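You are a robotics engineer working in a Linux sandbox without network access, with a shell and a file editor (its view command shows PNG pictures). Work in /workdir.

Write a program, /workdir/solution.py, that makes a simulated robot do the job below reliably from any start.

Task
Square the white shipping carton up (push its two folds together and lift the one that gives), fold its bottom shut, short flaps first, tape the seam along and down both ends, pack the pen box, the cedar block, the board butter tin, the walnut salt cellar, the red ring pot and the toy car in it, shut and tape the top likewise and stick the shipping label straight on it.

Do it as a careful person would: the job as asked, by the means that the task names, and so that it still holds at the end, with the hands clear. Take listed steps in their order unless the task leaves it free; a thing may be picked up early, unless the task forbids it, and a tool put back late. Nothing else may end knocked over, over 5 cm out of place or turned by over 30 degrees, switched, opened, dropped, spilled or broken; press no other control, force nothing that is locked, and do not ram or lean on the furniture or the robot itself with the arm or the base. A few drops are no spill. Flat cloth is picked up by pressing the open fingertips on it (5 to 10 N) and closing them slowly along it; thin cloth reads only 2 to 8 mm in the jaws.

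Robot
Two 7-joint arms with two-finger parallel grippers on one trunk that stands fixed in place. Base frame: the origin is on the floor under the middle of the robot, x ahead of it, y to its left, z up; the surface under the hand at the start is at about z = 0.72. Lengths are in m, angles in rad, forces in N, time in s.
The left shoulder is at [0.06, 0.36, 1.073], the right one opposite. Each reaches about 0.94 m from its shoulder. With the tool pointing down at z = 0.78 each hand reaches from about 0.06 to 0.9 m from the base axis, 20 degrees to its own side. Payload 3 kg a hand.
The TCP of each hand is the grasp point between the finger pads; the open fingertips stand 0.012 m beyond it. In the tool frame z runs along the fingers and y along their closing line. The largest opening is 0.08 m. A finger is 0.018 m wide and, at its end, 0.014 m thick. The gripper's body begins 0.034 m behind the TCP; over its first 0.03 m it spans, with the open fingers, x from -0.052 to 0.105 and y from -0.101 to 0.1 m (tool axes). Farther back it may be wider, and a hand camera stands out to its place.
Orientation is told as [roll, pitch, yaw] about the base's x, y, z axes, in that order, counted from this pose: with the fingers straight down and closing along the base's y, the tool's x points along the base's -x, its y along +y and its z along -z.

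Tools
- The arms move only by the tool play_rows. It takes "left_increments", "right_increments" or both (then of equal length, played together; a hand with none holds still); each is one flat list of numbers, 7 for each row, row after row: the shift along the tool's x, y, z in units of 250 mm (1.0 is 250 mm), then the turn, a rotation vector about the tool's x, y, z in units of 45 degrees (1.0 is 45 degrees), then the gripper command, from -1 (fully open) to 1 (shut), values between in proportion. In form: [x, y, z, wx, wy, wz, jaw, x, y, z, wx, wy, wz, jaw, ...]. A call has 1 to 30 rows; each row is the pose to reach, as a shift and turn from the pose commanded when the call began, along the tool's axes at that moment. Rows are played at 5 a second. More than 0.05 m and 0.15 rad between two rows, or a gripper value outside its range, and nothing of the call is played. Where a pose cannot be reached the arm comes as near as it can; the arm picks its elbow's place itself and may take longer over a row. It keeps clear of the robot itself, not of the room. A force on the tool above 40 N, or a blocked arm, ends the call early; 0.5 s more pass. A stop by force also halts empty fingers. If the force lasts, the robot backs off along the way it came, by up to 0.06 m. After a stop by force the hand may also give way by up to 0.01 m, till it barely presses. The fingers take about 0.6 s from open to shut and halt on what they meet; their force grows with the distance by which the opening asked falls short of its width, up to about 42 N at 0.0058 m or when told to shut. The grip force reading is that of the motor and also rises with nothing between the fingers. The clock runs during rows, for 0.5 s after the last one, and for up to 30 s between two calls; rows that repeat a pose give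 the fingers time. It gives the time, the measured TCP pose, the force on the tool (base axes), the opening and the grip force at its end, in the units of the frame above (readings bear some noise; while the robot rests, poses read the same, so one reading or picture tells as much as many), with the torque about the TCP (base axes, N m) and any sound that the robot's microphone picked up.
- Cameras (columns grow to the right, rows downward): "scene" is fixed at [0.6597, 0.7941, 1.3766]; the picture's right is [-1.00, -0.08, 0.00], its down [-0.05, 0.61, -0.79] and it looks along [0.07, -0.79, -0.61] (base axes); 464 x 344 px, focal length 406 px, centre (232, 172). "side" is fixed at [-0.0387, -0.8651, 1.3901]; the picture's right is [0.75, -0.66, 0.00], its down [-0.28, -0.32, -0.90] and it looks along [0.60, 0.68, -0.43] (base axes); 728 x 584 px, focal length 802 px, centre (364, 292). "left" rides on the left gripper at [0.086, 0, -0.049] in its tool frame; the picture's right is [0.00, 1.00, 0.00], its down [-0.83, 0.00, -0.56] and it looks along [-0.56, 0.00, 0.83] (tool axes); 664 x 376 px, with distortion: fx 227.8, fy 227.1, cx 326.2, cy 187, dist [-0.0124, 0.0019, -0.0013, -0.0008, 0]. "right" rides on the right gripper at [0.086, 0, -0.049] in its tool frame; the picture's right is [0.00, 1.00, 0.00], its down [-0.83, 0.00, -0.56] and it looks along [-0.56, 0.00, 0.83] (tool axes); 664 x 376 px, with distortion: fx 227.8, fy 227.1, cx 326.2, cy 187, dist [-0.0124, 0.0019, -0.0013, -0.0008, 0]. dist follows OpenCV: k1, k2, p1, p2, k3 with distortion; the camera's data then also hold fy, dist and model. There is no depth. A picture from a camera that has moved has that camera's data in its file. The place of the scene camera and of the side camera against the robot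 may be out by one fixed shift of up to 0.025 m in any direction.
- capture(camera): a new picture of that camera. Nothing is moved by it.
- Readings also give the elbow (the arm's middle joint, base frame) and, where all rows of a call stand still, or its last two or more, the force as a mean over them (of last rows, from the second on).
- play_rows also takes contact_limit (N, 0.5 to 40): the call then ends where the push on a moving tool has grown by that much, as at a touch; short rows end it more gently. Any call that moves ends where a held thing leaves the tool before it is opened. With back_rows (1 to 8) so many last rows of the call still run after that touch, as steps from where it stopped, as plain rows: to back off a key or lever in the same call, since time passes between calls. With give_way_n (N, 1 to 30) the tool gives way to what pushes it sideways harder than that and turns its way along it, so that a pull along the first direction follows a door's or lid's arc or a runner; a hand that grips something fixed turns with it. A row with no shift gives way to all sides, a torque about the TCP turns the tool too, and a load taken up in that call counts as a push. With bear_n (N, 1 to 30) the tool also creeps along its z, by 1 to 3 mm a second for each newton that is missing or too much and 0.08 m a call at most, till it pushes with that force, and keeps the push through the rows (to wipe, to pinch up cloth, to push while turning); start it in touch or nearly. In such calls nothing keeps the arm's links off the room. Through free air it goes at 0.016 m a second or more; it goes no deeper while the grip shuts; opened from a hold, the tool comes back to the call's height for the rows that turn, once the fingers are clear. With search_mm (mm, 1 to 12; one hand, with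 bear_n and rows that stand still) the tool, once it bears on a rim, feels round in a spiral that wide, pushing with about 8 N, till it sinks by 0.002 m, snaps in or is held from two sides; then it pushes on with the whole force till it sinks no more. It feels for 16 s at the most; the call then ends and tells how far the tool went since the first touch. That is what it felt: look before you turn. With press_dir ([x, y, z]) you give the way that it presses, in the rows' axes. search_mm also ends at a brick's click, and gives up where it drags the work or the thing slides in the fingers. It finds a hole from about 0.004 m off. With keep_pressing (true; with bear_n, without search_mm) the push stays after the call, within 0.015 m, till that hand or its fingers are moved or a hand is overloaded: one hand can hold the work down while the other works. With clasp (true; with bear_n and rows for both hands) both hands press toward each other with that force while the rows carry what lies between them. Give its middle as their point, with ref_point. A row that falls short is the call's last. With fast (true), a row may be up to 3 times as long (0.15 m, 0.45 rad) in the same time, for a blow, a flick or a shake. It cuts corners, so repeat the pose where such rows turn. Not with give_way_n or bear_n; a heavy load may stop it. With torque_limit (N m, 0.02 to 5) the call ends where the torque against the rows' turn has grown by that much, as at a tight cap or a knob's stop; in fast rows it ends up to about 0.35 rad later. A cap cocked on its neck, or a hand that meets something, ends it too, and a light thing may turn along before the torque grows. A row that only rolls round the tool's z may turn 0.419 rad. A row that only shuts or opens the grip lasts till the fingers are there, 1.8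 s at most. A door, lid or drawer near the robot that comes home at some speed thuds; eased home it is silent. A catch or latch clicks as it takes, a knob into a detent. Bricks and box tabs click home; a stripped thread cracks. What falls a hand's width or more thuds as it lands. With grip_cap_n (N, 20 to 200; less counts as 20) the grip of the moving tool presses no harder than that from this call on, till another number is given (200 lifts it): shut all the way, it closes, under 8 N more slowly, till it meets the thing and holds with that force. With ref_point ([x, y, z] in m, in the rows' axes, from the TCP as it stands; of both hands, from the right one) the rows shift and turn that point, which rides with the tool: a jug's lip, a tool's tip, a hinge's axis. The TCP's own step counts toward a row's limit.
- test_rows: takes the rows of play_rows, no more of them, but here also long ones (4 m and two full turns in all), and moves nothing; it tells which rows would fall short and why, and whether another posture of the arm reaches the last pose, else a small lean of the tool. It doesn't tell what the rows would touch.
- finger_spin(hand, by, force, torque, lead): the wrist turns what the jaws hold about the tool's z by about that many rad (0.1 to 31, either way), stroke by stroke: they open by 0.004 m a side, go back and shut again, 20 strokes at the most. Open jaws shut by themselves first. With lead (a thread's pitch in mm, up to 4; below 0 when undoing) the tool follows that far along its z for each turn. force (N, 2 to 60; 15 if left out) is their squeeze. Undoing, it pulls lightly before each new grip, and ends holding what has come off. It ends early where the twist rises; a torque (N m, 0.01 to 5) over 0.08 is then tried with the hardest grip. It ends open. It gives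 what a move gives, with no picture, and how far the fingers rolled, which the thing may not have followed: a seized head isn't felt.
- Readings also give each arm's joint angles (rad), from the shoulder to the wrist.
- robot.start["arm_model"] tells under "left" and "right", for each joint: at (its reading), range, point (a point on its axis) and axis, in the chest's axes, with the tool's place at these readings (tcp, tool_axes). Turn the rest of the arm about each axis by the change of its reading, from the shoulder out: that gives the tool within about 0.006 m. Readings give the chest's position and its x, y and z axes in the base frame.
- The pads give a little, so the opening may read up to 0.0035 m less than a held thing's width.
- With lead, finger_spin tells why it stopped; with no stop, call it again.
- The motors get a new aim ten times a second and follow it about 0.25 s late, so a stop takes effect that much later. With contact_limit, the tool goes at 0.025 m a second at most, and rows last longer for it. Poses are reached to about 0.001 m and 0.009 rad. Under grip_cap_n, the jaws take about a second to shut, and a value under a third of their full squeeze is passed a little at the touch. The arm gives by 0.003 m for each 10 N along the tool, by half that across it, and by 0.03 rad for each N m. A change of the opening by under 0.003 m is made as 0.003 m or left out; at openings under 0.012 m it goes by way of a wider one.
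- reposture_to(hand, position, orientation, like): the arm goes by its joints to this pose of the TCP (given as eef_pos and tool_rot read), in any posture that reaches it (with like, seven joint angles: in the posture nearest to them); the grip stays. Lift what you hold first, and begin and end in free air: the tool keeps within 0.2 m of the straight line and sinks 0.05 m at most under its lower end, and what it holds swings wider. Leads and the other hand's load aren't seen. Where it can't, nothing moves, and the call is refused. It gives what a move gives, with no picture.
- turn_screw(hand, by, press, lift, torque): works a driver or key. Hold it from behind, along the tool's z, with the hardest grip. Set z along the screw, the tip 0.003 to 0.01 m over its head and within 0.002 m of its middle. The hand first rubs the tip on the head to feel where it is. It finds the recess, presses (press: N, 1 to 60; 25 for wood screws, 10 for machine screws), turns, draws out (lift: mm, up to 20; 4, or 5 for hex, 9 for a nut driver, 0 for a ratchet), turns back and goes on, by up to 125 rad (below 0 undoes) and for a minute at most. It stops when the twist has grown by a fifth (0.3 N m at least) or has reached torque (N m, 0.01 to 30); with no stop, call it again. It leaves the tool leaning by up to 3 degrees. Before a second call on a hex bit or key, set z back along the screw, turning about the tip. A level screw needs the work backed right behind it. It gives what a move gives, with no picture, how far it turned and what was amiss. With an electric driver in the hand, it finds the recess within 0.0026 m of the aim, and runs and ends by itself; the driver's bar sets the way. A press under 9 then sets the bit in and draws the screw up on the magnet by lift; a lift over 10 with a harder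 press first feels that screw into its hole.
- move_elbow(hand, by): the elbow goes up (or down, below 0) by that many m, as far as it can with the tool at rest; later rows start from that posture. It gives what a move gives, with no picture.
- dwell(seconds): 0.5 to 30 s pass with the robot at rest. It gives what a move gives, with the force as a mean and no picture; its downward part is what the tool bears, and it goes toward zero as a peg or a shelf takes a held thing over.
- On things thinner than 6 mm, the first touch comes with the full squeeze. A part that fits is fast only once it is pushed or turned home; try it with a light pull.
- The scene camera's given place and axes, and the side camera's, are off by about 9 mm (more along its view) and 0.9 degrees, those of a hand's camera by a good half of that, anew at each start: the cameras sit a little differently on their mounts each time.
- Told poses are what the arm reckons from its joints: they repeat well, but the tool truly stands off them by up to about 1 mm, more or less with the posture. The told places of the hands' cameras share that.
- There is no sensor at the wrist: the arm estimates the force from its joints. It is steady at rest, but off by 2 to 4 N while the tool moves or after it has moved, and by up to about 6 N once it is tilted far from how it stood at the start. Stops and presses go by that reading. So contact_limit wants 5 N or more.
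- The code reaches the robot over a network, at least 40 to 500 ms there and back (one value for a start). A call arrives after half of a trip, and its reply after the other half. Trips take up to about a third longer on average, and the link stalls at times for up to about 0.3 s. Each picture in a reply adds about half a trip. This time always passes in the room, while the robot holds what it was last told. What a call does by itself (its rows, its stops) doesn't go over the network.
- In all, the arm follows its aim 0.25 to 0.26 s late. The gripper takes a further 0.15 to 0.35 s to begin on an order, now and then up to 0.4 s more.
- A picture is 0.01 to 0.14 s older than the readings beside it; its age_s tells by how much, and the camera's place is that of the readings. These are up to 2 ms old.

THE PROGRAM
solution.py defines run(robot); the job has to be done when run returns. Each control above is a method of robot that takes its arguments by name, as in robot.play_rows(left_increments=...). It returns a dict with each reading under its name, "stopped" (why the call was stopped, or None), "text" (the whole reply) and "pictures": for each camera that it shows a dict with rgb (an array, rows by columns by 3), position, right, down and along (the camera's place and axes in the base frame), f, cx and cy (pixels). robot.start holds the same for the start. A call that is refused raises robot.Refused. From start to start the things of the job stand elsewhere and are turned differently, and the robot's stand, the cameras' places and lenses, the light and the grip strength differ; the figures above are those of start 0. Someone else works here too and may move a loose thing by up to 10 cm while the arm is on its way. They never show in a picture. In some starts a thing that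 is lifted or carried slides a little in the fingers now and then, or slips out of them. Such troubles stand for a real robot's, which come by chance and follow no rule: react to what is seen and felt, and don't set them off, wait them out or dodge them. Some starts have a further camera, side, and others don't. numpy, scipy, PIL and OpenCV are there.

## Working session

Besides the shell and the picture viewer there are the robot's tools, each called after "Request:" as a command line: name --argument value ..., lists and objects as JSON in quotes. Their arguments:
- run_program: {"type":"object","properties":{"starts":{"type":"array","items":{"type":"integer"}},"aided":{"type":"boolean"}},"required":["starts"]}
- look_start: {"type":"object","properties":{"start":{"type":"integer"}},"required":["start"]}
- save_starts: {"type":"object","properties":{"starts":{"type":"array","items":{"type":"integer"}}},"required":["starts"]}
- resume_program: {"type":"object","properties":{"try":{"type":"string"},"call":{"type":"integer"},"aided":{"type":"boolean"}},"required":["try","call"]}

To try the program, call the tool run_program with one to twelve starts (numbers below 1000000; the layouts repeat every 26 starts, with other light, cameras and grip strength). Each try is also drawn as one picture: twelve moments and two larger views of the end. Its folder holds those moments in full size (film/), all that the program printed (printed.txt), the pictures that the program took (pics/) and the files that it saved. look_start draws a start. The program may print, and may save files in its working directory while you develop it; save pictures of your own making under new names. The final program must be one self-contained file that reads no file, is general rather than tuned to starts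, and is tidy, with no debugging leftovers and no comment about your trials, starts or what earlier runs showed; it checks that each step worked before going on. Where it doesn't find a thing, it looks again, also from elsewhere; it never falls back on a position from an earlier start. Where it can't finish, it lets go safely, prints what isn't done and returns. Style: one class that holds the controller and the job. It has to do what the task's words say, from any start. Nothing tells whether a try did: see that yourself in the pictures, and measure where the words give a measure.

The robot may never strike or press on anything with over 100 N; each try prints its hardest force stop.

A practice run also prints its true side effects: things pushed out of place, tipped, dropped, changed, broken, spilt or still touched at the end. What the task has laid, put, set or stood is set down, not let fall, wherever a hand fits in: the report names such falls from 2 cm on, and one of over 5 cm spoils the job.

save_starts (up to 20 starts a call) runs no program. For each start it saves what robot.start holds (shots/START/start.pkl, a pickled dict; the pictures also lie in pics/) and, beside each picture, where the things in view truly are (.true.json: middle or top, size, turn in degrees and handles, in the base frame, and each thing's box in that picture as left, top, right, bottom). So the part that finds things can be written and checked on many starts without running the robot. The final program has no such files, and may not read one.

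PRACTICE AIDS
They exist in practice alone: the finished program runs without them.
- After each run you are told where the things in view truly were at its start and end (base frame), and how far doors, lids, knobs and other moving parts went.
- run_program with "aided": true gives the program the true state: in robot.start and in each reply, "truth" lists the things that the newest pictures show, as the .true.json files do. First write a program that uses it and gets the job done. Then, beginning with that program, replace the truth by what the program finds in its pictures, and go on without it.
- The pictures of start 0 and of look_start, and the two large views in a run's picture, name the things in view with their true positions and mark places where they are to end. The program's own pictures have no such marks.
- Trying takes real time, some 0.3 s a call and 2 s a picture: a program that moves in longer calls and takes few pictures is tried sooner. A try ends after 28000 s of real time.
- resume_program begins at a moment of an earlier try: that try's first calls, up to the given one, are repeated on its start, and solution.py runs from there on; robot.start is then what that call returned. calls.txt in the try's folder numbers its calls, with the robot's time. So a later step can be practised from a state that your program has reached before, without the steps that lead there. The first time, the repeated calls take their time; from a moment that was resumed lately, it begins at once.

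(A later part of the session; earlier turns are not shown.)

```bash
cd /workdir && ls && wc -l src/*.py && cp -r src src_v5 && cat src/p6_job.py
```

```text
__pycache__
build.py
dev
exp
mk.sh
mont.py
pics
runs
shots
solution.py
src
src_old
src_v2
src_v3
src_v4
start0
v
  125 src/aid.py
  185 src/p0_head.py
  165 src/p1_motion.py
   42 src/p2_vision.py
  372 src/p2z_fit.py
  151 src/p3_job.py
   70 src/p4_job.py
  192 src/p5_job.py
  176 src/p6_job.py
  128 src/p7_job.py
    4 src/p9_run.py
 1610 total
    # ------------------------------------------------------------------ packing

    def find_goods(self, name):
        """Look for this good and the other unpacked ones: on the order board, then beside the box and in it."""
        x, y = self.box[:2, 3]
        lookouts = [(frame([0.72, 0.22, 0.98], DOWN), (0.77, 0.22)),
                    (frame([0.62, 0.3, 1.05], DOWN), (0.74, 0.28)),
                    (frame([0.68, 0.14, 1.02], turn(Z, -50) @ DOWN), (0.72, 0.12)),
                    (frame([x + 0.03, y, 1.02], turn(Z, heading(self.box)) @ DOWN), (x, y)),
                    (frame([x - 0.03, y - 0.05, 1.0], turn(Z, heading(self.box) - 80) @ DOWN), (x, y))]
        lookouts = [(lookout, on_table(*middle, -90)) for lookout, middle in lookouts]
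        if self.board is None or self.tries:
            self.board, = self.sight("left", ["order board"], lookouts[1::-1]).values()
        return self.sight("left", [name] + [other for other in GOODS if other not in self.packed | {name}], lookouts)

    def measures(self, name):
        """Those of a good as it was last seen: on its side it is as wide as it was high."""
        good = GOODS[name]
        if self.tips[name] != 90:
            return good
        return good._replace(width=good.height, waist=good.height, height=good.width, grasp=0.55 * good.width)

    def over_good(self, name, T, offset=None):
        """The left hand's grasp across a good at T; far from the shoulder it leans outward to reach."""
        good = self.measures(name)
        R = turn(Z, 55 * good.row + wrap(heading(T) - 90 + 35 * good.row, 180)) @ DOWN
        upright = frame(T[:3, 3] + (good.offset if offset is None else offset) * R[:, 0] + good.grasp * Z, R)
        lean = np.interp(from_shoulder(upright), [0.778, 0.81, 0.84], [0, 7, 15])
        return frame(upright[:3, 3], turn(np.cross(outward(upright), Z), lean) @ R)

    def room(self, points, name, T):
        """How far the nearest of these points lies beside a good at T."""
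        good, local = self.measures(name), np.abs(apply(np.linalg.inv(T), points)[:, :2])
        if good.length == good.width:
            return np.linalg.norm(local, axis=1).min() - good.width / 2
        return np.max(local - [good.length / 2, good.width / 2], 1).min()

    def fingers(self, name, T):
        """The corners of the open fingers on either side of a good at T."""
        half = self.measures(name).width / 2 + 0.008
        corners = itertools.product((-0.009, 0.009), (half, half + 0.018, -half, -half - 0.018), [-0.01])
        return apply(self.over_good(name, T), list(corners))

    def roomiest(self, name, places):
        """The fingers' room at a good, and its pose; a round one gets the heading that leaves them most."""
        good, others = self.measures(name), [(other, T) for other, T in places.items() if other != name]
        liked = (0, -40, 40)[self.tries % 3] * good.row
        turns = sorted(range(-90, 90, 15), key=lambda angle: abs(angle - liked)) if good.length == good.width else [0]
        poses = [places[name] @ frame(R=turn(Z, angle)) for angle in turns]
        return max(((min([0.005] + [self.room(self.fingers(name, T), *other) for other in others]), T) for T in poses),
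                   key=lambda choice: choice[0])

    def make_way(self, name, places):
        """Bring a good within reach and set aside what is in the way of that or of the fingers. Returns its pose."""
        for _ in GOODS:
            good = self.roomiest(name, places)[1]
            far, out = from_shoulder(self.over_good(name, good)) > REACH, outward(good)
            path = [good[:3, 3] + (DRAWN_TO - from_shoulder(good) + along) * out + across * GOODS[name].length * np.cross(Z, out)
                    for along in np.linspace(-0.07, 0.07, 9) for across in np.linspace(-0.5, 0.5, 9)]
            needed = path if far else self.fingers(name, good)
            in_the_way = [other for other in places if other != name and self.room(needed, other, places[other]) < 0]
            if in_the_way:
                self.set_aside(max(in_the_way, key=lambda other: self.roomiest(other, places)[0]), places)
            elif far:
                self.draw_nearer(name, good)
            else:
                return good
            places = self.find_goods(name)
        raise Trouble(f"the {name} cannot be got at")

    def set_aside(self, name, places):
        spare = max((on_table(*place, -90) for place in SPARE_PLACES),
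                    key=lambda T: min(0.09, *(math.dist(T[:2, 3], other[:2, 3]) for other in places.values())))
        self.pick(name, self.roomiest(name, places)[1])
        if not self.put_down("left", self.over_good(name, spare), 0.075):
            raise Trouble(f"the {name} has left the jaws")

    def draw_nearer(self, name, good):
        """Press the farther fingertip on a good that lies beyond reach and drag it toward the robot."""
        def touch(T, height, opening=0.08):
            across = np.cross(outward(T), Z)
            R = turn(across, np.interp(from_shoulder(T), [0.83, 0.875], [5, 13])) @ aim(-Z, across)
            tip = T[:3, 3] + (self.measures(name).height + height) * Z
            pose = frame(tip - FINGERTIP * R[:, 2] + opening / 2 * R[:, 1], R)
            return shifted(pose, outward(T) * min(0.003, 0.833 - from_shoulder(pose))), opening

        good = self.home_in("left", name, good, lambda T: shifted(touch(T, 0.08)[0], -0.04 * outward(T)))
        self.move(left=touch(good, 0.04))
        self.move(left=touch(good, 0.008), contact_limit=10)
        self.move(left=touch(good, -0.005), pace=0.003)
        nearer = shifted(good, (DRAWN_TO - from_shoulder(good)) * outward(good))
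        self.move(left=touch(nearer, -0.005, 0.05), pace=0.004)
        self.move(left=raised(self.aimed["left"], 0.1))

    def pick(self, name, good):
        """Take a good and lift it over its neighbours."""
        good = self.home_in("left", name, good, lambda T: raised(self.over_good(name, T, 0), 0.06))
        grasp, measures = self.over_good(name, good), self.measures(name)
        self.move(left=raised(grasp, 0.035))
        self.grip("left", measures.width + 0.016)
        if self.attempt(left=grasp, contact_limit=10):
            if apart(self.aimed["left"], grasp)[0] > 0.01:
                raise Trouble(f"the fingers do not get round the {name}")
            grasp = raised(self.aimed["left"], 0.002)
            self.move(left=grasp)
        gap = self.grip("left", 0, grip_cap_n=20)
        if gap < 0.012 or abs(gap - measures.waist) > 0.004 * (1 + self.tries) ** 2:
            raise Trouble(f"the jaws missed the {name}")
        self.unload = partial(self.put_down, "left", grasp)
        self.move(left=raised(grasp, 0.02), pace=0.007)
        self.move(left=raised(grasp, 0.06), pace=0.02)

    def in_box(self, row, height, along=0.0, lean=0.0):
        """The left hand inside the box, with its camera turned away from that row's wall."""
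        return self.box @ frame([along, row * 0.026 + self.midway(), FLOOR + height], turn(Y, -lean) @ aim(-Z, -row * Y))

    def set_down(self, name):
        """Lower the held good into the middle of the box, where the hand fits, till it stands."""
        good, at, gap = self.measures(name), partial(self.in_box, GOODS[name].row), self.gap("left")
        along, lean = good.down
        standing = good.grasp * cos(lean) + good.width / 2 * abs(sin(lean))
        self.travel(left=[self.lifted("left", at(0.225)[2, 3]), at(0.225), at(0.205)], pace=0.03)
        if not self.attempt(left=[at(0.075), at(standing + 0.014, along, lean)], contact_limit=12):
            self.attempt(left=at(standing - 0.001, along, lean), contact_limit=8)
        if self.grip("left", 0) < gap / 2:
            raise Trouble(f"the {name} has left the jaws")
        if self.aimed["left"][2, 3] - at(standing)[2, 3] > (0.045 if self.tries else 0.018):
            raise Trouble(f"something is in the way of the {name}")
        self.grip("left", max(good.width, gap) + 0.008)
        self.unload = None
        self.packed.add(name)
        self.move(left=[(raised(self.aimed["left"], 0.003), max(good.width, gap) + 0.016),
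                        at(good.height + 0.022, 0.014 * np.sign(good.goal))], pace=0.008, twist=4)

    def push_aside(self, name):
        """Get the shut fingers behind a good and open them, so that a finger's back pushes it to its end of the box."""
        good, at = self.measures(name), partial(self.in_box, GOODS[name].row)
        end, face, low = np.sign(good.goal), abs(good.goal) - good.width / 2 - 0.018, max(0.024, good.height - 0.003)
        self.move(left=(at(good.height + 0.023, *good.behind), 0), pace=0.012, twist=6)
        self.grip("left", 0)
        self.move(left=at(good.height + 0.007, *good.behind), contact_limit=8)
        self.move(left=[at(low, -0.008 * end, -4), at(low, min(face, 0.014) * end, 1.5 * end - 3.5)], pace=0.004, twist=3)
        self.move(left=[(self.aimed["left"], opening) for opening in np.linspace(0, 2 * max(face - 0.014, 0), 8)])
        self.move(left=(at(low + 0.004, 0, -2), 0.01), pace=0.01)

    def fetch(self, name, places, cramped):
        """Take a good from where it lies; if that is close beside the box, the box makes way meanwhile."""
        if cramped:
            self.park("left")
            self.drag_box(shifted(self.box, -0.11 * self.box[:3, 1]))
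            self.park("right")
            places = self.find_goods(name)
        self.pick(name, self.make_way(name, places))
        if cramped:
            self.move(left=[self.lifted("left", 0.95), shifted(self.lifted("left", 0.95), 0.2 * Y)], pace=0.03)
            self.drag_box(on_table(*WORKPLACE))
            self.park("right")

    def pack(self, name):
        if not self.stands_at(WORKPLACE):
            return self.place_box(WORKPLACE)
        at = partial(self.in_box, GOODS[name].row)
        self.travel(right=PARKED["right"])
        places = self.find_goods(name)
        along, across = np.abs(apply(np.linalg.inv(self.box), places[name][:3, 3])[:2])
        if along < HALF_LENGTH and across < HALF_WIDTH:  # it has slipped into the box
            self.packed.add(name)
            self.travel(left=[self.lifted("left"), (at(0.225), 0)])
            self.move(left=at(0.075), contact_limit=12)
        else:
            self.fetch(name, places, cramped=along < HALF_LENGTH + 0.1 and across < HALF_WIDTH + 0.115)
            self.set_down(name)
        if GOODS[name].behind:
            self.push_aside(name)
        self.move(left=[raised(self.aimed["left"], 0.03), at(0.08), at(0.25)], pace=0.025)
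```

```bash
cd /workdir && cat src/p2z_fit.py
```

```text
    # ------------------------------------------------------------------ fitting outlines to pictures
    # An outline is a function of parameters (x, y, heading, ...) and of the camera's place. It gives points on a
    # thing's edges, the edges' directions, the directions into their faces and which points are in sight.

    @staticmethod
    def project(view, points):
        local = (points - view.pose[:3, 3]) @ view.pose[:3, :3]
        return (local / np.maximum(local[..., 2:], 1e-3)) @ view.K.T[:, :2]

    @staticmethod
    def sample(image, pixels):
        """The image at these pixels, zero outside it."""
        flat = pixels.reshape(-1, 2).astype(np.float32)
        flat = np.pad(flat, ((0, 4096 - len(flat) % 4096), (0, 0))).reshape(-1, 4096, 2)
        values = cv2.remap(image, flat[..., 0], flat[..., 1], cv2.INTER_LINEAR)
        return values.reshape(-1, *image.shape[2:])[:pixels.size // 2].reshape(pixels.shape[:-1] + image.shape[2:])

    @staticmethod
    def slopes(view, blur):
        """Gradients of brightness and of two colour contrasts, across and down the picture."""
        if blur not in view.slopes:
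            tones = cv2.GaussianBlur(view.tones @ np.float32([[1, 0, 0], [0, 1.5, 1.5], [0, 1.5, 0]]), (0, 0), blur)
            view.slopes[blur] = [cv2.Sobel(tones, -1, dx, 1 - dx) * view.clear[..., None] * (0.3 + 0.25 * blur) / 2
                                 for dx in (1, 0)]
        return view.slopes[blur]

    def normals(self, view, points, along, inward):
        """Pixels of edge points, and the edges' outward normals in the picture."""
        pixels = self.project(view, points)
        normal = (self.project(view, points + 0.001 * along) - pixels)[..., ::-1] * [1, -1]
        normal /= np.linalg.norm(normal, axis=-1, keepdims=True) + 1e-9
        inside = np.sum((self.project(view, points + 0.001 * inward) - pixels) * normal, -1, keepdims=True)
        return pixels, np.where(inside > 0, -normal, normal)

    def contrast(self, view, blur, pixels, normal):
        """How plain an edge with that normal is at these pixels; one that is brighter inside counts more."""
        gx, gy = (self.sample(slope, pixels) for slope in self.slopes(view, blur))
        across = gx * normal[..., :1] + gy * normal[..., 1:]
        along = gx * normal[..., 1:] - gy * normal[..., :1]
        across[..., 0] *= np.where(across[..., 0] > 0, 0.6, 1)
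        return np.maximum(np.linalg.norm(across, axis=-1) - np.linalg.norm(along, axis=-1), 0)

    def in_sight(self, view, outline, p):
        points, along, inward, visible = outline(p, view.pose[:3, 3])
        index = np.flatnonzero(visible & (self.sample(view.clear, self.project(view, points)) > 0.99))
        return index, points[index], along[index], inward[index]

    def search(self, views, outline, p, shift, swing, step=0.004):
        """The best of all shifts and turns of an outline on the table, as parameters."""
        moves = np.array(list(itertools.product(np.arange(-shift, shift + step / 2, step), repeat=2)))
        turns = np.arange(-swing, swing + 1, 2.0)
        scores, middle = np.zeros((len(turns), len(moves))), np.r_[p[:2], 0]
        for view in views:
            edges = self.in_sight(view, outline, p)[1:]
            points, along, inward = (part[::1 + len(part) // 130] for part in edges)
            for k, angle in enumerate(turns):
                R = turn(Z, angle)
                turned = (points - middle) @ R.T + middle
                normal = self.normals(view, turned, along @ R.T, inward @ R.T)[1]
                pixels = self.project(view, turned + np.pad(moves, ((0, 0), (0, 1)))[:, None]).astype(np.float32)
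                scores[k] += np.tanh(self.contrast(view, 1.8, pixels, normal.astype(np.float32)) / 0.12).sum(1)
        k, m = np.unravel_index(scores.argmax(), scores.shape)
        return np.r_[p[:2] + moves[m], p[2] + turns[k], p[3:]]

    def scan(self, views, outline, p, index, values):
        """The parameters with the best of these values in one place."""
        def score(value):
            total = 0
            for view in views:
                edges = self.in_sight(view, outline, np.r_[p[:index], value, p[index + 1:]])[1:]
                total += np.sum(np.tanh(self.contrast(view, 1.2, *self.normals(view, *edges)) / 0.12) - 0.35)
            return total

        return np.r_[p[:index], max(values, key=score), p[index + 1:]]

    def snap(self, view, outline, p, reach):
        """For each edge point in sight: the nearest plain edge in the picture, its normal and a weight."""
        index, *edges = self.in_sight(view, outline, p)
        pixels, normal = self.normals(view, *edges)
        steps = np.arange(-reach, reach + 0.1, 0.25)
        probes = (pixels[:, None, None] + steps[:, None, None] * normal[:, None, None]
                  + np.array([-2.0, 0, 2])[:, None] * (normal[:, None, None, ::-1] * [1, -1]))
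        strength = self.contrast(view, 0.8, probes, normal[:, None, None]).mean(2)
        best = (strength * (1 - 0.5 * (steps / reach) ** 2)).argmax(1)
        weight = np.tanh(strength[np.arange(len(best)), best] / 0.1) * (np.abs(steps[best]) < reach - 0.2)
        return index, pixels + steps[best, None] * normal, normal, weight

    def misses(self, view, outline, p, snapped):
        index, targets, normal, weight = snapped
        return weight * np.sum((self.project(view, outline(p, view.pose[:3, 3])[0][index]) - targets) * normal, 1)

    def refine(self, views, outline, p, slack, reaches=(4, 3, 2, 2)):
        """Pull an outline onto the pictures' edges. Returns its parameters and the share of it that was seen."""
        for reach in reaches:
            snapped, start = [self.snap(view, outline, p, reach) for view in views], p
            p = least_squares(lambda q: np.concatenate([self.misses(view, outline, q, edges) for view, edges
                                                        in zip(views, snapped)] + [(q - start) / slack]),
                              p, loss="soft_l1", f_scale=0.4, x_scale=slack, max_nfev=8).x
        return p, np.mean([self.share_seen(view, outline, p, edges) for view, edges in zip(views, snapped)])

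    def share_seen(self, view, outline, p, snapped):
        weight = snapped[3]
        return np.sum((weight > 0.4) & (np.abs(self.misses(view, outline, p, snapped)) < weight)) / max(len(weight), 20)

    # ------------------------------------------------------------------ seeing the carton

    @staticmethod
    def carton_outline(T, shear, upper, lower, eye):
        """The edges of the carton's twelve panels; the flap angles follow the order of FLAPS."""
        side = 0.085 * np.array([cos(shear), sin(shear), 0])
        corners = [-0.12 * X - side, 0.12 * X - side, 0.12 * X + side, -0.12 * X + side]
        panels, drawn = [], []
        for k in range(4):
            span, hinge = corners[(k + 1) % 4] - corners[k], (SHORT_HINGE if k % 2 else LONG_HINGE) * Z
            way = unit(span)
            out = np.array([way[1], -way[0], 0])
            start = corners[k] + out * BOARD / 2
            panels.append([start - hinge, span, 2 * hinge])
            drawn.append([lower > 25, upper[k] > 25, abs(shear - 90) < 70 or k % 2 == 0, abs(shear - 90) < 70 or k % 2 == 1])
            for up, angle in ((1, upper[k]), (-1, lower)):
                panels.append([start + up * hinge + 0.003 * way, span - 0.006 * way,
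                               FLAP * (up * Z * cos(angle) - out * sin(angle))])
                drawn.append([False, True, True, True])
        origin, a, b = (np.array(panels) @ T[:3, :3].T).transpose(1, 0, 2)
        origin = origin + T[:3, 3]
        normal = np.cross(a, b)
        normal /= np.linalg.norm(normal, axis=1, keepdims=True)
        height = np.sum((eye - origin) * normal, 1)
        face = origin + normal * np.sign(height)[:, None] * BOARD / 2
        long, short = np.linspace(0.06, 0.94, 12), np.linspace(0.12, 0.88, 6)
        s = np.r_[long, long, 0 * short, 0 * short + 1]
        t = np.r_[0 * long, 0 * long + 1, short, short]
        edge = np.repeat(range(4), [12, 12, 6, 6])
        points = (face[:, None] + s[:, None] * a[:, None] + t[:, None] * b[:, None]).reshape(-1, 3)
        along = np.stack([a, a, b, b], 1)[:, edge].reshape(-1, 3)
        inward = np.stack([b, -b, a, -a], 1)[:, edge].reshape(-1, 3)
        rays = points - eye
        with np.errstate(divide="ignore", invalid="ignore"):
            depth = -height / (rays @ normal.T)
            hits = eye + depth[..., None] * rays[:, None] - origin
        hidden = (depth > 0) & (depth < 0.999) & (np.repeat(range(12), len(s))[:, None] != np.arange(12))
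        for axis in (a, b):
            hidden &= np.abs(np.sum(hits * axis, 2) / np.sum(axis * axis, 1) - 0.5) < 0.53
        facing = np.abs(height) > 0.12 * np.linalg.norm(eye - origin, axis=1)
        visible = (np.array(drawn)[:, edge] & facing[:, None]).ravel() & ~hidden.any(1)
        return points, along, inward, visible

    def lying_outline(self, p, eye):
        """The carton on its lowest wall: that wall's middle and heading, and how far the tube is open."""
        middle = [0, -0.085 * cos(p[3]), BOARD + 0.085 * sin(p[3])]
        T = on_table(*p[:3]) @ frame(middle, np.column_stack([-Y, Z, -X]))
        return self.carton_outline(T, p[3], [0] * 4, 0, eye)

    def standing_outline(self, p, eye):
        """The standing box: its middle and heading, its corner angle and its four upper flaps."""
        T = raised(on_table(*p[:3]), self.deck - LONG_HINGE)
        return self.carton_outline(T, p[3], p[4:], 0 if self.deck == BOTTOM_UP else 90, eye)

    def taped_outline(self, p, eye):
        """The shut box, whose seam the tape hides: its middle and heading."""
        points, along, inward, visible = self.standing_outline(np.r_[p, [90] * 5], eye)
        return points, along, inward, visible & (np.abs(apply(np.linalg.inv(on_table(*p)), points)[:, 1]) > 0.025)

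    def fit_carton(self, views, outline, p, angles, slack):
        """Fit the carton near where it is expected, else anywhere around; angles lists the values to try."""
        for shift, swing, step in ((0.024, 6, 0.004), (0.12, 46, 0.006)):
            q = self.search(views, outline, p, shift, swing, step)
            for _ in range(2):
                q = self.refine(views, outline, q, np.r_[slack[:3], np.full(len(p) - 3, 0.5)], (5, 4))[0]
                for index, values in angles.items():
                    q = self.scan(views, outline, q, index, values)
            q, share = self.refine(views, outline, q, slack)
            if share > 0.5:
                return q
        raise Trouble("the carton cannot be seen")

    def see_tube(self, views):
        p = np.r_[self.tube[:2, 3], heading(self.tube), self.shear]
        p = self.fit_carton(views, self.lying_outline, p, {3: np.arange(0, 110, 2)}, np.array([0.01, 0.01, 3, 5]))
        self.tube, self.shear = on_table(*p[:3]), p[3]

    def see_box(self, views):
        p = np.r_[self.box[:2, 3], heading(self.box), 90, [self.flaps[flap] for flap in FLAPS]]
        slack = np.array([0.01, 0.01, 3] + [5] * 5)
        if self.strips:
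            p = self.fit_carton(views, self.taped_outline, p[:3], {}, slack[:3])
        else:
            angles = {3: np.arange(80, 101, 2), **{index: np.arange(-12, 100, 3) for index in (4, 6, 5, 7)}}
            p = self.fit_carton(views, self.standing_outline, p, angles, slack)
            self.flaps = dict(zip(FLAPS, p[4:]))
        self.box = on_table(*p[:3])

    def find_carton(self):
        """Look at the carton with both hands' cameras, if need be from other places. Returns the views."""
        if self.tube is None:
            return self.calibrate()
        if self.box is None:
            see, target = self.see_tube, apply(self.tube, [0, -0.085 * cos(self.shear), 0.14 * sin(self.shear)])
        else:
            see, target = self.see_box, apply(self.box, (self.deck - 0.01) * Z)
        for azimuth, slant, distance in CARTON_VIEWS:
            self.rise(*HANDS)
            self.travel(**{hand: (self.viewpoint(target, side * azimuth, slant, distance), 0.08)
                           for hand, side in SIDE.items()})
            views = self.look(*HANDS)
            with suppress(Trouble):
                see(views)
                return views
        raise Trouble("the carton cannot be found")

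    def calibrate(self):
        """Look at the flat carton from several sides and fit its place and the cameras' mounts to all views."""
        self.correction, views = {hand: np.eye(4) for hand in HANDS}, []
        self.rise(*HANDS, height=1.0)
        for x, y, azimuth, slant, distance in CALIBRATION_VIEWS:
            self.travel(**{hand: self.viewpoint([x, side * y - 0.11, TABLE], side * azimuth, slant,
                                                distance + 0.015 * self.tries) for hand, side in SIDE.items()})
            views += self.look(*HANDS)
        self.fit_mounts(views)
        return views

    def fit_mounts(self, views):
        def mount(q):
            for hand, offset in zip(HANDS, q[4:].reshape(2, 6)):
                self.correction[hand] = frame(offset[:3], Rotation.from_rotvec(offset[3:]).as_matrix())
            for view in views:
                view.pose = view.told @ self.correction[view.hand]

        def misses(q):
            mount(q)
            return np.concatenate([self.misses(view, outline, q[:4], edges) for view, edges in zip(views, snapped)]
                                  + [50 * q[4:]])

        outline = self.lying_outline
        p = self.search(views[2:4], outline, np.array([0.72, -0.04, 0, 2]), 0.12 + 0.02 * self.tries,
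                        24 + 6 * self.tries, 0.006)
        snapped = [self.snap(view, outline, self.refine([view], outline, self.search([view], outline, p, 0.015, 2, 0.003),
                                                        [0.01, 0.01, 3, 0.1])[0], 4) for view in views]
        q = np.r_[p, np.zeros(12)]
        for reach in (4, 3, 2, 2):
            q = least_squares(misses, q, loss="cauchy", f_scale=0.5, x_scale=[0.01, 0.01, 1, 1] + [0.01] * 12,
                              max_nfev=8).x
            mount(q)
            snapped = [self.snap(view, outline, q[:4], reach) for view in views]
        if min(self.share_seen(view, outline, q[:4], edges) for view, edges in zip(views, snapped)) < 0.65:
            raise Trouble("the flat carton cannot be seen")
        self.tube, self.shear = on_table(*q[:3]), q[3]
        card = apply(self.tube, list(itertools.product(np.linspace(-0.12, 0.12, 9), np.linspace(-0.27, 0.1, 13), [0.008])))
        for hand in HANDS:
            self.white[hand] = np.median(np.concatenate([
                self.sample(view.tones, pixels)[self.sample(view.clear, pixels) > 0.99]
                for view in views if view.hand == hand for pixels in [self.project(view, card)]]), 0)

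    # ------------------------------------------------------------------ seeing things by their colours

    @staticmethod
    def likeness(tones, colour):
        low, high = np.transpose(TONES[colour])
        inside = np.minimum(tones - low, high - tones) / [0.3, 0.07, 0.09]
        return np.prod(np.clip(0.5 + inside, 0, 1), -1).astype(np.float32)

    @staticmethod
    def edge_directions(image, step, faint):
        """Cosine and sine of twice the edges' angles, fading where the change over a millimetre is faint."""
        smooth = cv2.GaussianBlur(np.float32(image), (0, 0), 0.0012 / step)
        gx, gy = (np.atleast_3d(cv2.Sobel(smooth, -1, dx, 1 - dx)) / (8000 * step) for dx in (1, 0))
        xx, yy, xy = (gx * gx).sum(2), (gy * gy).sum(2), (gx * gy).sum(2)
        return np.dstack([xx - yy, 2 * xy]) / (xx + yy + faint ** 2)[..., None]

    @staticmethod
    def hulls(name, tip):
        """The colour and the corners of each solid of a thing that lies tipped over by that angle."""
        hulls = []
        for colour, length, width, u, v, low, high in SOLIDS[name]:
            rim = ([(a * length / 2, b * width / 2) for a in (1, -1) for b in (1, -1)] if width
                   else [(cos(a) * length / 2, sin(a) * length / 2) for a in range(0, 360, 15)])
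            hulls.append((colour, np.array([[u + a, v + b, z] for a, b in rim for z in (low, high)])))
        top = max(corners[:, 2].max() for _, corners in hulls)
        lying = frame((GOODS[name].width / 2 if tip == 90 else top / 2) * Z, turn(X, tip)) @ frame(-top / 2 * Z)
        if tip and name == "tape gun":
            lying = GUN_SAG @ lying
        return [(colour, apply(lying, corners)) for colour, corners in hulls]

    @staticmethod
    def paint(view, hulls, T, level, step, size):
        """The colour and mask of each solid of a thing at T, as the camera sees it cast on a level plane; the
        highest comes last, and of equal ones the nearest."""
        eye, canvas = view.pose[:3, 3], np.zeros((2 * size + 1,) * 2, np.uint8)
        solids = sorted(((colour, apply(T, corners) - eye) for colour, corners in hulls),
                        key=lambda solid: -np.linalg.norm(solid[1].mean(0) * [1, 1, 10]))
        for k, (_, rays) in enumerate(solids):
            cast = (eye + rays * (level - eye[2]) / rays[:, 2:] - T[:3, 3])[:, 1::-1] / step + size
            cv2.fillConvexPoly(canvas, cv2.convexHull(np.round(cast * 16).astype(np.int32)), k + 1, cv2.LINE_8, 4)
        return [(colour, (canvas == k + 1).astype(np.float32)) for k, (colour, _) in enumerate(solids)]

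    def match(self, view, name, tip, T, reach, turns, step):
        """The shift and turn of a thing from T at which its colours fit the picture best."""
        hulls, is_round = self.hulls(name, tip), not any(solid[2] for solid in SOLIDS[name])
        level = T[2, 3] + np.mean([corners[:, 2].mean() for _, corners in hulls])
        size = int((max(np.hypot(*corners.T[:2]).max() + np.ptp(corners[:, 2]) for _, corners in hulls) + 0.02) / step)
        steps = int(reach / step)
        grid = np.mgrid[-size - steps:size + steps + 1, -size - steps:size + steps + 1].transpose(1, 2, 0) * step
        pixels = self.project(view, np.dstack([T[:2, 3] + grid, np.full(grid.shape[:2], level)]))
        tones, clear = self.sample(view.tones, pixels) - self.white[view.hand], self.sample(view.clear, pixels)
        likeness = {colour: clear * self.likeness(tones, colour) for colour, _ in hulls if colour}
        edges = self.edge_directions(tones * [1, 2, 2], step, 0.015) * clear[..., None]
        best = Sighting(-1, T, tip)
        for angle in [0] if is_round and tip != 90 else turns:
            turned = frame(T[:3, 3], turn(Z, angle) @ T[:3, :3])
            masks, fits = self.paint(view, hulls, turned, level, step, size), []
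            for colour in likeness:
                mask = sum(mask for shown, mask in masks if shown == colour)
                core, halo = (cv2.GaussianBlur(mask, (0, 0), blur / step) for blur in (0.0015, 0.006))
                kernel = core - 0.7 * halo
                if mask.sum() * step ** 2 > 0.00005:
                    fits.append(cv2.matchTemplate(likeness[colour], kernel / np.sum(kernel * mask), cv2.TM_CCORR))
            score = np.mean(fits, 0) * (0.9 if tip else 1)
            if is_round:  # it has to show its rim as well, or on its side its outline
                rim = self.edge_directions(sum(mask for _, mask in masks[0 if tip == 90 else -1:]), step, 1)
                score *= np.maximum(cv2.matchTemplate(edges, rim / np.linalg.norm(rim, axis=2).sum(), cv2.TM_CCORR), 0)
            i, j = np.unravel_index(score.argmax(), score.shape)
            if score[i, j] > best.score:
                best = Sighting(score[i, j], shifted(turned, step * np.array([i - steps, j - steps, 0])), tip)
        return best

    def coverage(self, view, colour, points):
        """The share of these points that has that colour, over the last axis of points."""
        pixels = self.project(view, points)
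        likeness = self.likeness(self.sample(view.tones, pixels) - self.white[view.hand], colour)
        return np.mean(likeness * self.sample(view.clear, pixels), -1)

    def spot(self, view, name, near, reach):
        """The best sighting of a thing within reach of a pose. After a mishap it may have tipped over."""
        sightings, mishap = [], self.tries if name in GOODS else self.gun_rest is not None
        for tip in [0] + (TIPS.get(name, []) if mishap else []):
            match = partial(self.match, view, name, tip)
            T = match(frame([*near[:2, 3], TABLE + BOARD_TOP * (name in GOODS)], near[:3, :3]), reach,
                      np.arange(0, 360, 10), 0.003).pose
            if name in GOODS and any(2 * np.abs(apply(np.linalg.inv(self.board), T[:3, 3])[:2]) > BOARD_SIZE):
                T = raised(T, -BOARD_TOP)
            T = match(T, 0.02, np.arange(-8, 9, 4), 0.0015).pose
            sightings.append(match(T, 0.004, np.arange(-3, 3.1, 0.75), 0.0007))
        return max(sightings, key=lambda sighting: sighting.score)

    def sight(self, hand, names, lookouts):
        """The poses of things, of which the first has to be found. Looks from one lookout after the other till all
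        are plainly seen; each lookout is a tool pose with the middle of what it covers."""
        best = dict.fromkeys(names, Sighting(0.4, None, 0))
        for lookout, area in lookouts:
            wanted = [name for name in names if best[name].score < 0.55]
            if wanted:
                self.travel(**{hand: [self.lifted(hand, 0.97), (lookout, 0.08)]})
                view = self.look(hand)[0]
                best.update({name: max(best[name], self.spot(view, name, area, 0.24), key=lambda found: found.score)
                             for name in wanted})
        if best[names[0]].pose is None:
            raise Trouble(f"the {names[0]} cannot be found")
        self.tips.update({name: found.tip for name, found in best.items()})
        return {name: found.pose for name, found in best.items() if found.pose is not None}

    def home_in(self, hand, name, T, hover):
        """Look at a thing from its hover pose till two looks agree."""
        for _ in range(3):
            self.travel(**{hand: [raised(hover(T), max(0.0, self.aimed[hand][2, 3] - hover(T)[2, 3])), hover(T)]})
            before = T
            score, T, self.tips[name] = self.spot(self.look(hand)[0], name, before, 0.06)
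            if score < 0.35:
                break
            if np.linalg.norm(T[:2, 3] - before[:2, 3]) < 0.012:
                return T
        raise Trouble(f"the {name} is not where it was seen")
```

```bash
cd /workdir && cat src/p0_head.py src/p1_motion.py
```

```text
"""Erect a flat shipping carton, tape its bottom, pack six goods, tape its top and label it.

Poses are 4 x 4 matrices in the base frame; lengths are in metres and angles in degrees.
A box frame lies on the table under the box's middle, with x along the seam.
"""
import itertools
import math
from collections import namedtuple
from contextlib import suppress
from functools import partial
from types import SimpleNamespace

import cv2
import numpy as np
from scipy.optimize import least_squares
from scipy.spatial.transform import Rotation

X, Y, Z = np.eye(3)
DOWN = np.diag([-1.0, 1.0, -1.0])
HANDS = ("left", "right")
SIDE = {"left": 1, "right": -1}
TABLE = 0.72
FINGERTIP = 0.012  # beyond the TCP
TRIES = 5  # for each step of the job

# The carton: hinge lines from its middle, flap length and board thickness.
HALF_LENGTH, HALF_WIDTH = 0.122, 0.087
LONG_HINGE, SHORT_HINGE, FLAP, BOARD = 0.051, 0.047, 0.086, 0.0035
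FLAPS = [(0, -1), (1, 0), (0, 1), (-1, 0)]  # each is named by the way from the box's middle to its wall
BOTTOM_UP, UPRIGHT = 0.187, 2 * LONG_HINGE + BOARD / 2  # the deck: how high its upper hinges stand

# Where the box stands while it is shut and taped (x, y, heading): the gun's whole path is in reach there.
WORKPLACE = (0.67, -0.078, -11)
LABEL_PLACE = (0.67, 0.0, 4)  # there the box leaves room for the hand at the label feeder
LABEL_LINE = 0.042  # of the label, beside the seam

FLOOR = 0.0075  # of the upright box, above the table
BOARD_SIZE, BOARD_TOP = (0.19, 0.31), 0.015  # of the order board

# The goods in packing order. Length, width, width where the jaws hold it, height and height of the grasp; the row
# across the box and the offset from the jaws toward that row's wall; then places along the seam: where the jaws set it
# down and where they get behind it, each with the hand's lean, and where it is pushed to.
Good = namedtuple("Good", "length width waist height grasp row offset down behind goal")
GOODS = {
    "pen box": Good(0.15, 0.04, 0.039, 0.024, 0.024, 1, -0.026, (-0.024, -9), (0.018, 0), -0.088),
    "cedar block": Good(0.07, 0.042, 0.042, 0.022, 0.02, 1, 0.008, (0.019, 1), (-0.026, -12), 0.094),
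    "board butter tin": Good(0.054, 0.054, 0.053, 0.026, 0.025, 1, 0.004, (0.019, 1), (-0.03, -16), 0.048),
    "walnut salt cellar": Good(0.055, 0.055, 0.054, 0.035, 0.03, -1, 0.004, (0.019, 2), (-0.03, -16), 0.088),
    "red ring pot": Good(0.042, 0.042, 0.041, 0.032, 0.022, -1, 0.004, (0.012, -2), None, 0.012),
    "toy car": Good(0.084, 0.041, 0.026, 0.032, 0.02, 1, 0.002, (-0.026, -12), None, -0.026),
}
SHOULDER = np.array([0.06, 0.36, 1.073])  # the left one
REACH = 0.84  # level from it, for taking a good
DRAWN_TO = 0.812  # the distance to which a good beyond that is dragged
SPARE_PLACES = [(0.70, 0.39), (0.795, 0.39), (0.605, 0.39)]  # on the table beside the order board

# Arm postures from which the two-handed moves stay clear of the joint limits.
POSTURES = {
    "ready": {"left": [0.2, 0.1, 0.1, 2.0, 0.0, 1.0, 0.3], "right": [0.2, 0.1, 0.1, 2.0, 0.0, 1.0, 0.3]},
    "hold flap": {"left": [0.66, 1.0, 0.32, 1.81, -2.25, 1.33, -0.44]},
    "clasp": {"left": [-0.1, 0.9, 0.5, 1.67, 1.2, 0.8, 0.2], "right": [-0.1, 0.8, 0.1, 1.7, 1.3, 1.2, 0.1]},
    "turn over": {"left": [0.1, 1.0, 0.2, 1.1, 1.0, 1.4, -2.1], "right": [-0.4, 0.4, 0.4, 2.2, 1.5, 0.9, -2.5]},
    "label": {"right": [-0.88, 0.89, 1.0, 1.85, -2.53, 0.47, 0.33]},
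}

# Where the left hand looks at the flat carton from: target x and y, azimuth, slant, distance. The right mirrors it.
CALIBRATION_VIEWS = [(0.74, 0.16, 180, 32, 0.33), (0.74, 0.06, 135, 50, 0.37), (0.70, 0.06, 90, 42, 0.35),
                     (0.68, 0.16, 135, 15, 0.34)]
CARTON_VIEWS = [(122, 48, 0.38), (100, 42, 0.36), (135, 52, 0.43)]  # for later looks: azimuth, slant, distance

# Colours as ranges of logarithms against the carton's white: lightness, red over green, green over blue.
TONES = {
    "red": [(-1.9, -0.15), (0.6, 1.7), (-0.1, 0.4)], "tape": [(-1.55, -0.05), (0.23, 0.6), (0.25, 0.9)],
    "green": [(-1.9, -0.45), (-0.7, -0.03), (0.0, 0.45)], "blue": [(-1.6, 0.1), (-0.7, -0.04), (-0.9, -0.16)],
    "yellow": [(-1.2, 0.4), (-0.02, 0.38), (0.5, 2.0)], "cedar": [(-1.65, 0.0), (0.32, 0.72), (0.03, 0.42)],
    "walnut": [(-1.8, -0.8), (0.15, 0.45), (0.05, 0.4)], "maple": [(-0.8, 0.6), (0.03, 0.25), (0.17, 0.39)],
    "paper": [(-0.5, 0.5), (-0.11, 0.11), (-0.13, 0.13)], "black": [(-1.9, -0.65), (-0.17, 0.07), (-0.22, 0.06)],
    "board": [(-1.2, 0.3), (0.07, 0.24), (0.19, 0.45)], "grey": [(-1.4, 0.4), (-0.08, 0.07), (-0.12, 0.12)],
}

# The solids by which a thing is known: colour (None if it only hides others), length, width (0 if round), middle,
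# bottom and top.
SOLIDS = {
    "pen box": [("green", 0.148, 0.037, 0, 0, 0, 0.025)],
    "cedar block": [("cedar", 0.023, 0.041, 0.0235, 0, 0, 0.022), ("cedar", 0.023, 0.041, -0.0235, 0, 0, 0.022),
                    (None, 0.024, 0.041, 0, 0, 0, 0.022)],
    "board butter tin": [("grey", 0.052, 0, 0, 0, 0, 0), (None, 0.054, 0, 0, 0, 0, 0.026),
                         ("yellow", 0.047, 0, 0, 0, 0.026, 0.026)],
    "walnut salt cellar": [("walnut", 0.051, 0, 0, 0, 0, 0.024), ("maple", 0.0545, 0, 0, 0, 0.024, 0.033)],
    "red ring pot": [("red", 0.04, 0, 0, 0, 0.004, 0.028)],
    "toy car": [("blue", 0.082, 0.025, 0, 0, 0.014, 0.018), ("blue", 0.041, 0.025, -0.0085, 0, 0.018, 0.032)],
    "order board": [("board", *BOARD_SIZE, 0, 0, BOARD_TOP, BOARD_TOP)],
    "tape gun": [(None, 0.125, 0.05, 0.06, 0.005, 0, 0.003), ("red", 0.129, 0.018, -0.0545, 0, 0.015, 0.042),
                 ("red", 0.0735, 0, 0.071, 0.0265, 0.011, 0.011), ("tape", 0.108, 0, 0.072, 0.0265, 0.012, 0.054),
                 ("red", 0.0735, 0, 0.071, 0.0265, 0.053, 0.053)],
    "shipping label": [("black", 0.12, 0.118, 0, 0.026, 0, 0.074), ("paper", 0.076, 0.115, 0, 0, 0.0755, 0.0755)],
}
# By how much a thing can have tipped over about its length in a fall, if it then looks different.
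TIPS = {"pen box": [90], "cedar block": [90], "board butter tin": [180], "walnut salt cellar": [90, 180],
        "red ring pot": [90], "toy car": [90, 180], "tape gun": [180]}
Sighting = namedtuple("Sighting", "score pose tip")


class Trouble(Exception):
    """A step did not work."""


def unit(v):
    v = np.asarray(v, float)
    return v / np.linalg.norm(v)


def sin(deg):
    return np.sin(np.radians(deg))


def cos(deg):
    return np.cos(np.radians(deg))


def turn(axis, deg):
    return Rotation.from_rotvec(unit(axis) * math.radians(deg)).as_matrix()


def frame(p=(0, 0, 0), R=np.eye(3)):
    T = np.eye(4)
    T[:3, :3], T[:3, 3] = R, p
    return T


def on_table(x, y, yaw):
    return frame([x, y, TABLE], turn(Z, yaw))


def heading(T):
    return math.degrees(math.atan2(T[1, 0], T[0, 0]))


def wrap(deg, period=360):
    return (deg + period / 2) % period - period / 2


def shifted(T, d):
    return frame(T[:3, 3] + d, T[:3, :3])


def raised(T, h):
    return shifted(T, h * Z)


def apply(T, points):
    return np.asarray(points, float) @ T[:3, :3].T + T[:3, 3]


def aim(z, x):
    """The tool axes with the fingers along z and the camera toward x."""
    z = unit(z)
    y = unit(np.cross(z, x))
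    return np.column_stack([np.cross(y, z), y, z])


def blend(A, B, t):
    w = Rotation.from_matrix(A[:3, :3].T @ B[:3, :3]).as_rotvec()
    return frame(A[:3, 3] + t * (B[:3, 3] - A[:3, 3]), A[:3, :3] @ Rotation.from_rotvec(w * t).as_matrix())


def from_shoulder(T):
    return math.dist(T[:2, 3], SHOULDER[:2])


def outward(T):
    return unit((T[:3, 3] - SHOULDER) * [1, 1, 0])


def apart(A, B):
    """Distance and angle between two poses."""
    angle = Rotation.from_matrix(A[:3, :3].T @ B[:3, :3]).magnitude()
    return np.linalg.norm(A[:3, 3] - B[:3, 3]), math.degrees(angle)


HAND_CAMERA = frame([0.086, 0, -0.049], np.column_stack([Y, -unit([0.83, 0, 0.56]), unit([-0.56, 0, 0.83])]))
GUN_SAG = frame(-0.003 * Z, turn(Y, -4))  # upside down, the tape gun sinks onto the end of its handle
PARKED = {"left": frame([0.52, 0.28, 1.06], DOWN), "right": frame([0.52, -0.40, 1.06], DOWN)}


class CartonPacker:
    """The controller of both arms and the packing job."""

    def __init__(self, robot):
        self.robot = robot
        self.readings = dict(robot.start)
        self.aimed = {hand: self.pose(hand) for hand in HANDS}
        self.opening = dict.fromkeys(HANDS, 0.08)
        self.sounds = ""
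        self.correction = {}  # of each hand camera's mount
        self.white = {}  # the carton's colour in each camera
        self.views = None  # the pictures of the carton, as long as nothing has been done to it since
        self.tube = None  # the lowest wall of the lying carton
        self.shear = 0  # the angle between its walls
        self.box = None  # the standing carton
        self.deck = BOTTOM_UP
        self.flaps = dict.fromkeys(FLAPS, 0)  # how far the upper flaps lean in
        self.strips = 0  # of tape on the upper seam
        self.roller = None  # the tape gun's, in the right tool's frame
        self.gun_rest = None  # the grasp at which the gun was picked up
        self.board = None  # the order board
        self.tips = dict.fromkeys(SOLIDS, 0)  # as the things were last seen
        self.packed = set()
        self.wiped = False  # the label
        self.unload = None  # puts back what a hand holds
        self.tries = 0  # that the present step has had

    # ------------------------------------------------------------------ motion

    def call(self, control, **arguments):
        try:
            reply = getattr(self.robot, control)(**arguments)
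        except self.robot.Refused as refusal:
            raise Trouble(f"{control} was refused: {refusal}") from refusal
        self.readings.update(reply)
        self.sounds += "".join(line for line in reply["text"].splitlines() if line.startswith("heard"))
        return reply

    def pose(self, hand):
        R = Rotation.from_euler("xyz", self.readings[hand + "_tool_rot"]).as_matrix() @ DOWN
        return frame(self.readings[hand + "_eef_pos"], R)

    def force(self, hand):
        return np.array(self.readings[hand + "_wrist_force"])

    def gap(self, hand):
        return self.readings[hand + "_finger_gap"]

    def give(self, hand, point=(0, 0, 0)):
        """How far a point that rides with the tool is pushed from where it was told to go."""
        return apply(self.pose(hand), point) - apply(self.aimed[hand], point)

    def play(self, rows, **options):
        """Play rows of (pose, opening) for each hand. Returns why they ended early, or None."""
        count = len(next(iter(rows.values())))
        for first in range(0, count, 30):
            arguments = {}
            for hand, path in rows.items():
                start, numbers = np.linalg.inv(self.aimed[hand]), []
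                for T, opening in path[first:first + 30]:
                    step = start @ T
                    numbers += [*(step[:3, 3] / 0.25), *(Rotation.from_matrix(step[:3, :3]).as_rotvec() * 4 / math.pi),
                                np.clip(1 - opening / 0.04, -1, 1)]
                    self.aimed[hand], self.opening[hand] = T, opening
                arguments[hand + "_increments"] = [float(n) for n in numbers]
            stop = self.call("play_rows", **arguments, **options)["stopped"]
            for hand in rows:
                distance, angle = apart(self.aimed[hand], self.pose(hand))
                if distance > 0.006 + 0.0007 * np.linalg.norm(self.force(hand)) or angle > 9:
                    stop = stop or f"the {hand} hand fell short by {distance:.3f} m and {angle:.0f} degrees"
            if stop:
                self.aimed = {hand: self.pose(hand) for hand in HANDS}
                return stop
        return None

    def attempt(self, left=None, right=None, pace=0.045, twist=8.0, **options):
        """Take the hands in step through waypoints: each a pose, or a pose with the opening to have there."""
        ways = {hand: way if isinstance(way, list) else [way]
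                for hand, way in zip(HANDS, (left, right)) if way is not None}
        rows = {hand: [(self.aimed[hand], self.opening[hand])] for hand in ways}
        for leg in range(max(map(len, ways.values()))):
            goals, count = {}, 1
            for hand, way in ways.items():
                goal = way[min(leg, len(way) - 1)]
                goals[hand] = goal if isinstance(goal, tuple) else (goal, rows[hand][-1][1])
                distance, angle = apart(rows[hand][-1][0], goals[hand][0])
                count = max(count, math.ceil(distance / pace), math.ceil(angle / twist))
            for hand, (T, opening) in goals.items():
                T0, opening0 = rows[hand][-1]
                rows[hand] += [(blend(T0, T, t), opening0 + t * (opening - opening0))
                               for t in np.arange(1, count + 1) / count]
        return self.play({hand: path[1:] for hand, path in rows.items()}, **options)

    def move(self, left=None, right=None, **options):
        stop = self.attempt(left, right, **options)
        if stop:
            raise Trouble(stop)

    def travel(self, left=None, right=None, **options):
        """A move that begins in free air, where the hands stand just as they were told."""
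        for hand, way in zip(HANDS, (left, right)):
            distance, angle = apart(self.aimed[hand], self.pose(hand))
            if way is not None and (distance > 0.0025 or angle > 2.5):
                self.aimed[hand] = self.pose(hand)
        self.move(left, right, **options)

    def grip(self, hand, opening, **options):
        """Ask for an opening and wait till the jaws have it or stand still. Returns their gap."""
        for _ in range(4):
            before = self.gap(hand)
            self.play({hand: [(self.aimed[hand], opening)] * 2}, **options)
            if min(abs(self.gap(hand) - opening), abs(self.gap(hand) - before)) < 0.0025:
                break
        return self.gap(hand)

    def reposture(self, hand, T, posture):
        angles = Rotation.from_matrix(T[:3, :3] @ DOWN).as_euler("xyz")
        stop = self.call("reposture_to", hand=hand, position=T[:3, 3].tolist(), orientation=angles.tolist(),
                         like=POSTURES[posture][hand])["stopped"]
        self.aimed[hand] = self.pose(hand) if stop else T
        if stop:
            raise Trouble(stop)

    def lifted(self, hand, height=1.05):
        return raised(self.aimed[hand], max(0.0, height - self.aimed[hand][2, 3]))

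    def rise(self, *hands, height=1.05):
        self.travel(**{hand: self.lifted(hand, height) for hand in hands})

    def park(self, *hands):
        """Straight up, then out of the other hand's way with open jaws."""
        self.travel(**{hand: [self.lifted(hand), (PARKED[hand], 0.08)] for hand in hands})

    def reset(self, *hands):
        """Park the hands with their arms in the usual posture."""
        for hand in hands:
            stop = self.attempt(**{hand: self.lifted(hand)})
            if self.aimed[hand][2, 3] < 0.98:
                raise Trouble(stop)
            try:
                self.reposture(hand, PARKED[hand], "ready")
            except Trouble:
                self.attempt(**{hand: blend(self.aimed[hand], PARKED[hand], 0.25)})
                self.reposture(hand, PARKED[hand], "ready")

    def put_down(self, hand, rest, clearance=0.22):
        """Set what the hand holds down at this grasp, unless it is gone. Returns whether it was still there."""
        held = self.grip(hand, 0) > 0.008
        if held:
            over = raised(rest, clearance)
            self.move(**{hand: [self.lifted(hand, over[2, 3]), over, raised(rest, 0.02)]}, pace=0.03)
            self.attempt(**{hand: rest}, pace=0.004, contact_limit=10)
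            self.grip(hand, self.gap(hand) + 0.024)
        self.unload = None
        self.attempt(**{hand: self.lifted(hand, rest[2, 3] + 0.05)}, pace=0.012)
        return held

    def let_go(self):
        """Put back what the hands hold, back them off along their fingers and park them."""
        if self.unload:
            self.unload()
        self.attempt(**{hand: [(self.aimed[hand], min(0.08, self.gap(hand) + 0.01))] * 4
                        + [self.aimed[hand] @ frame(-0.03 * Z)] for hand in HANDS}, pace=0.01)
        self.reset(*HANDS)
```

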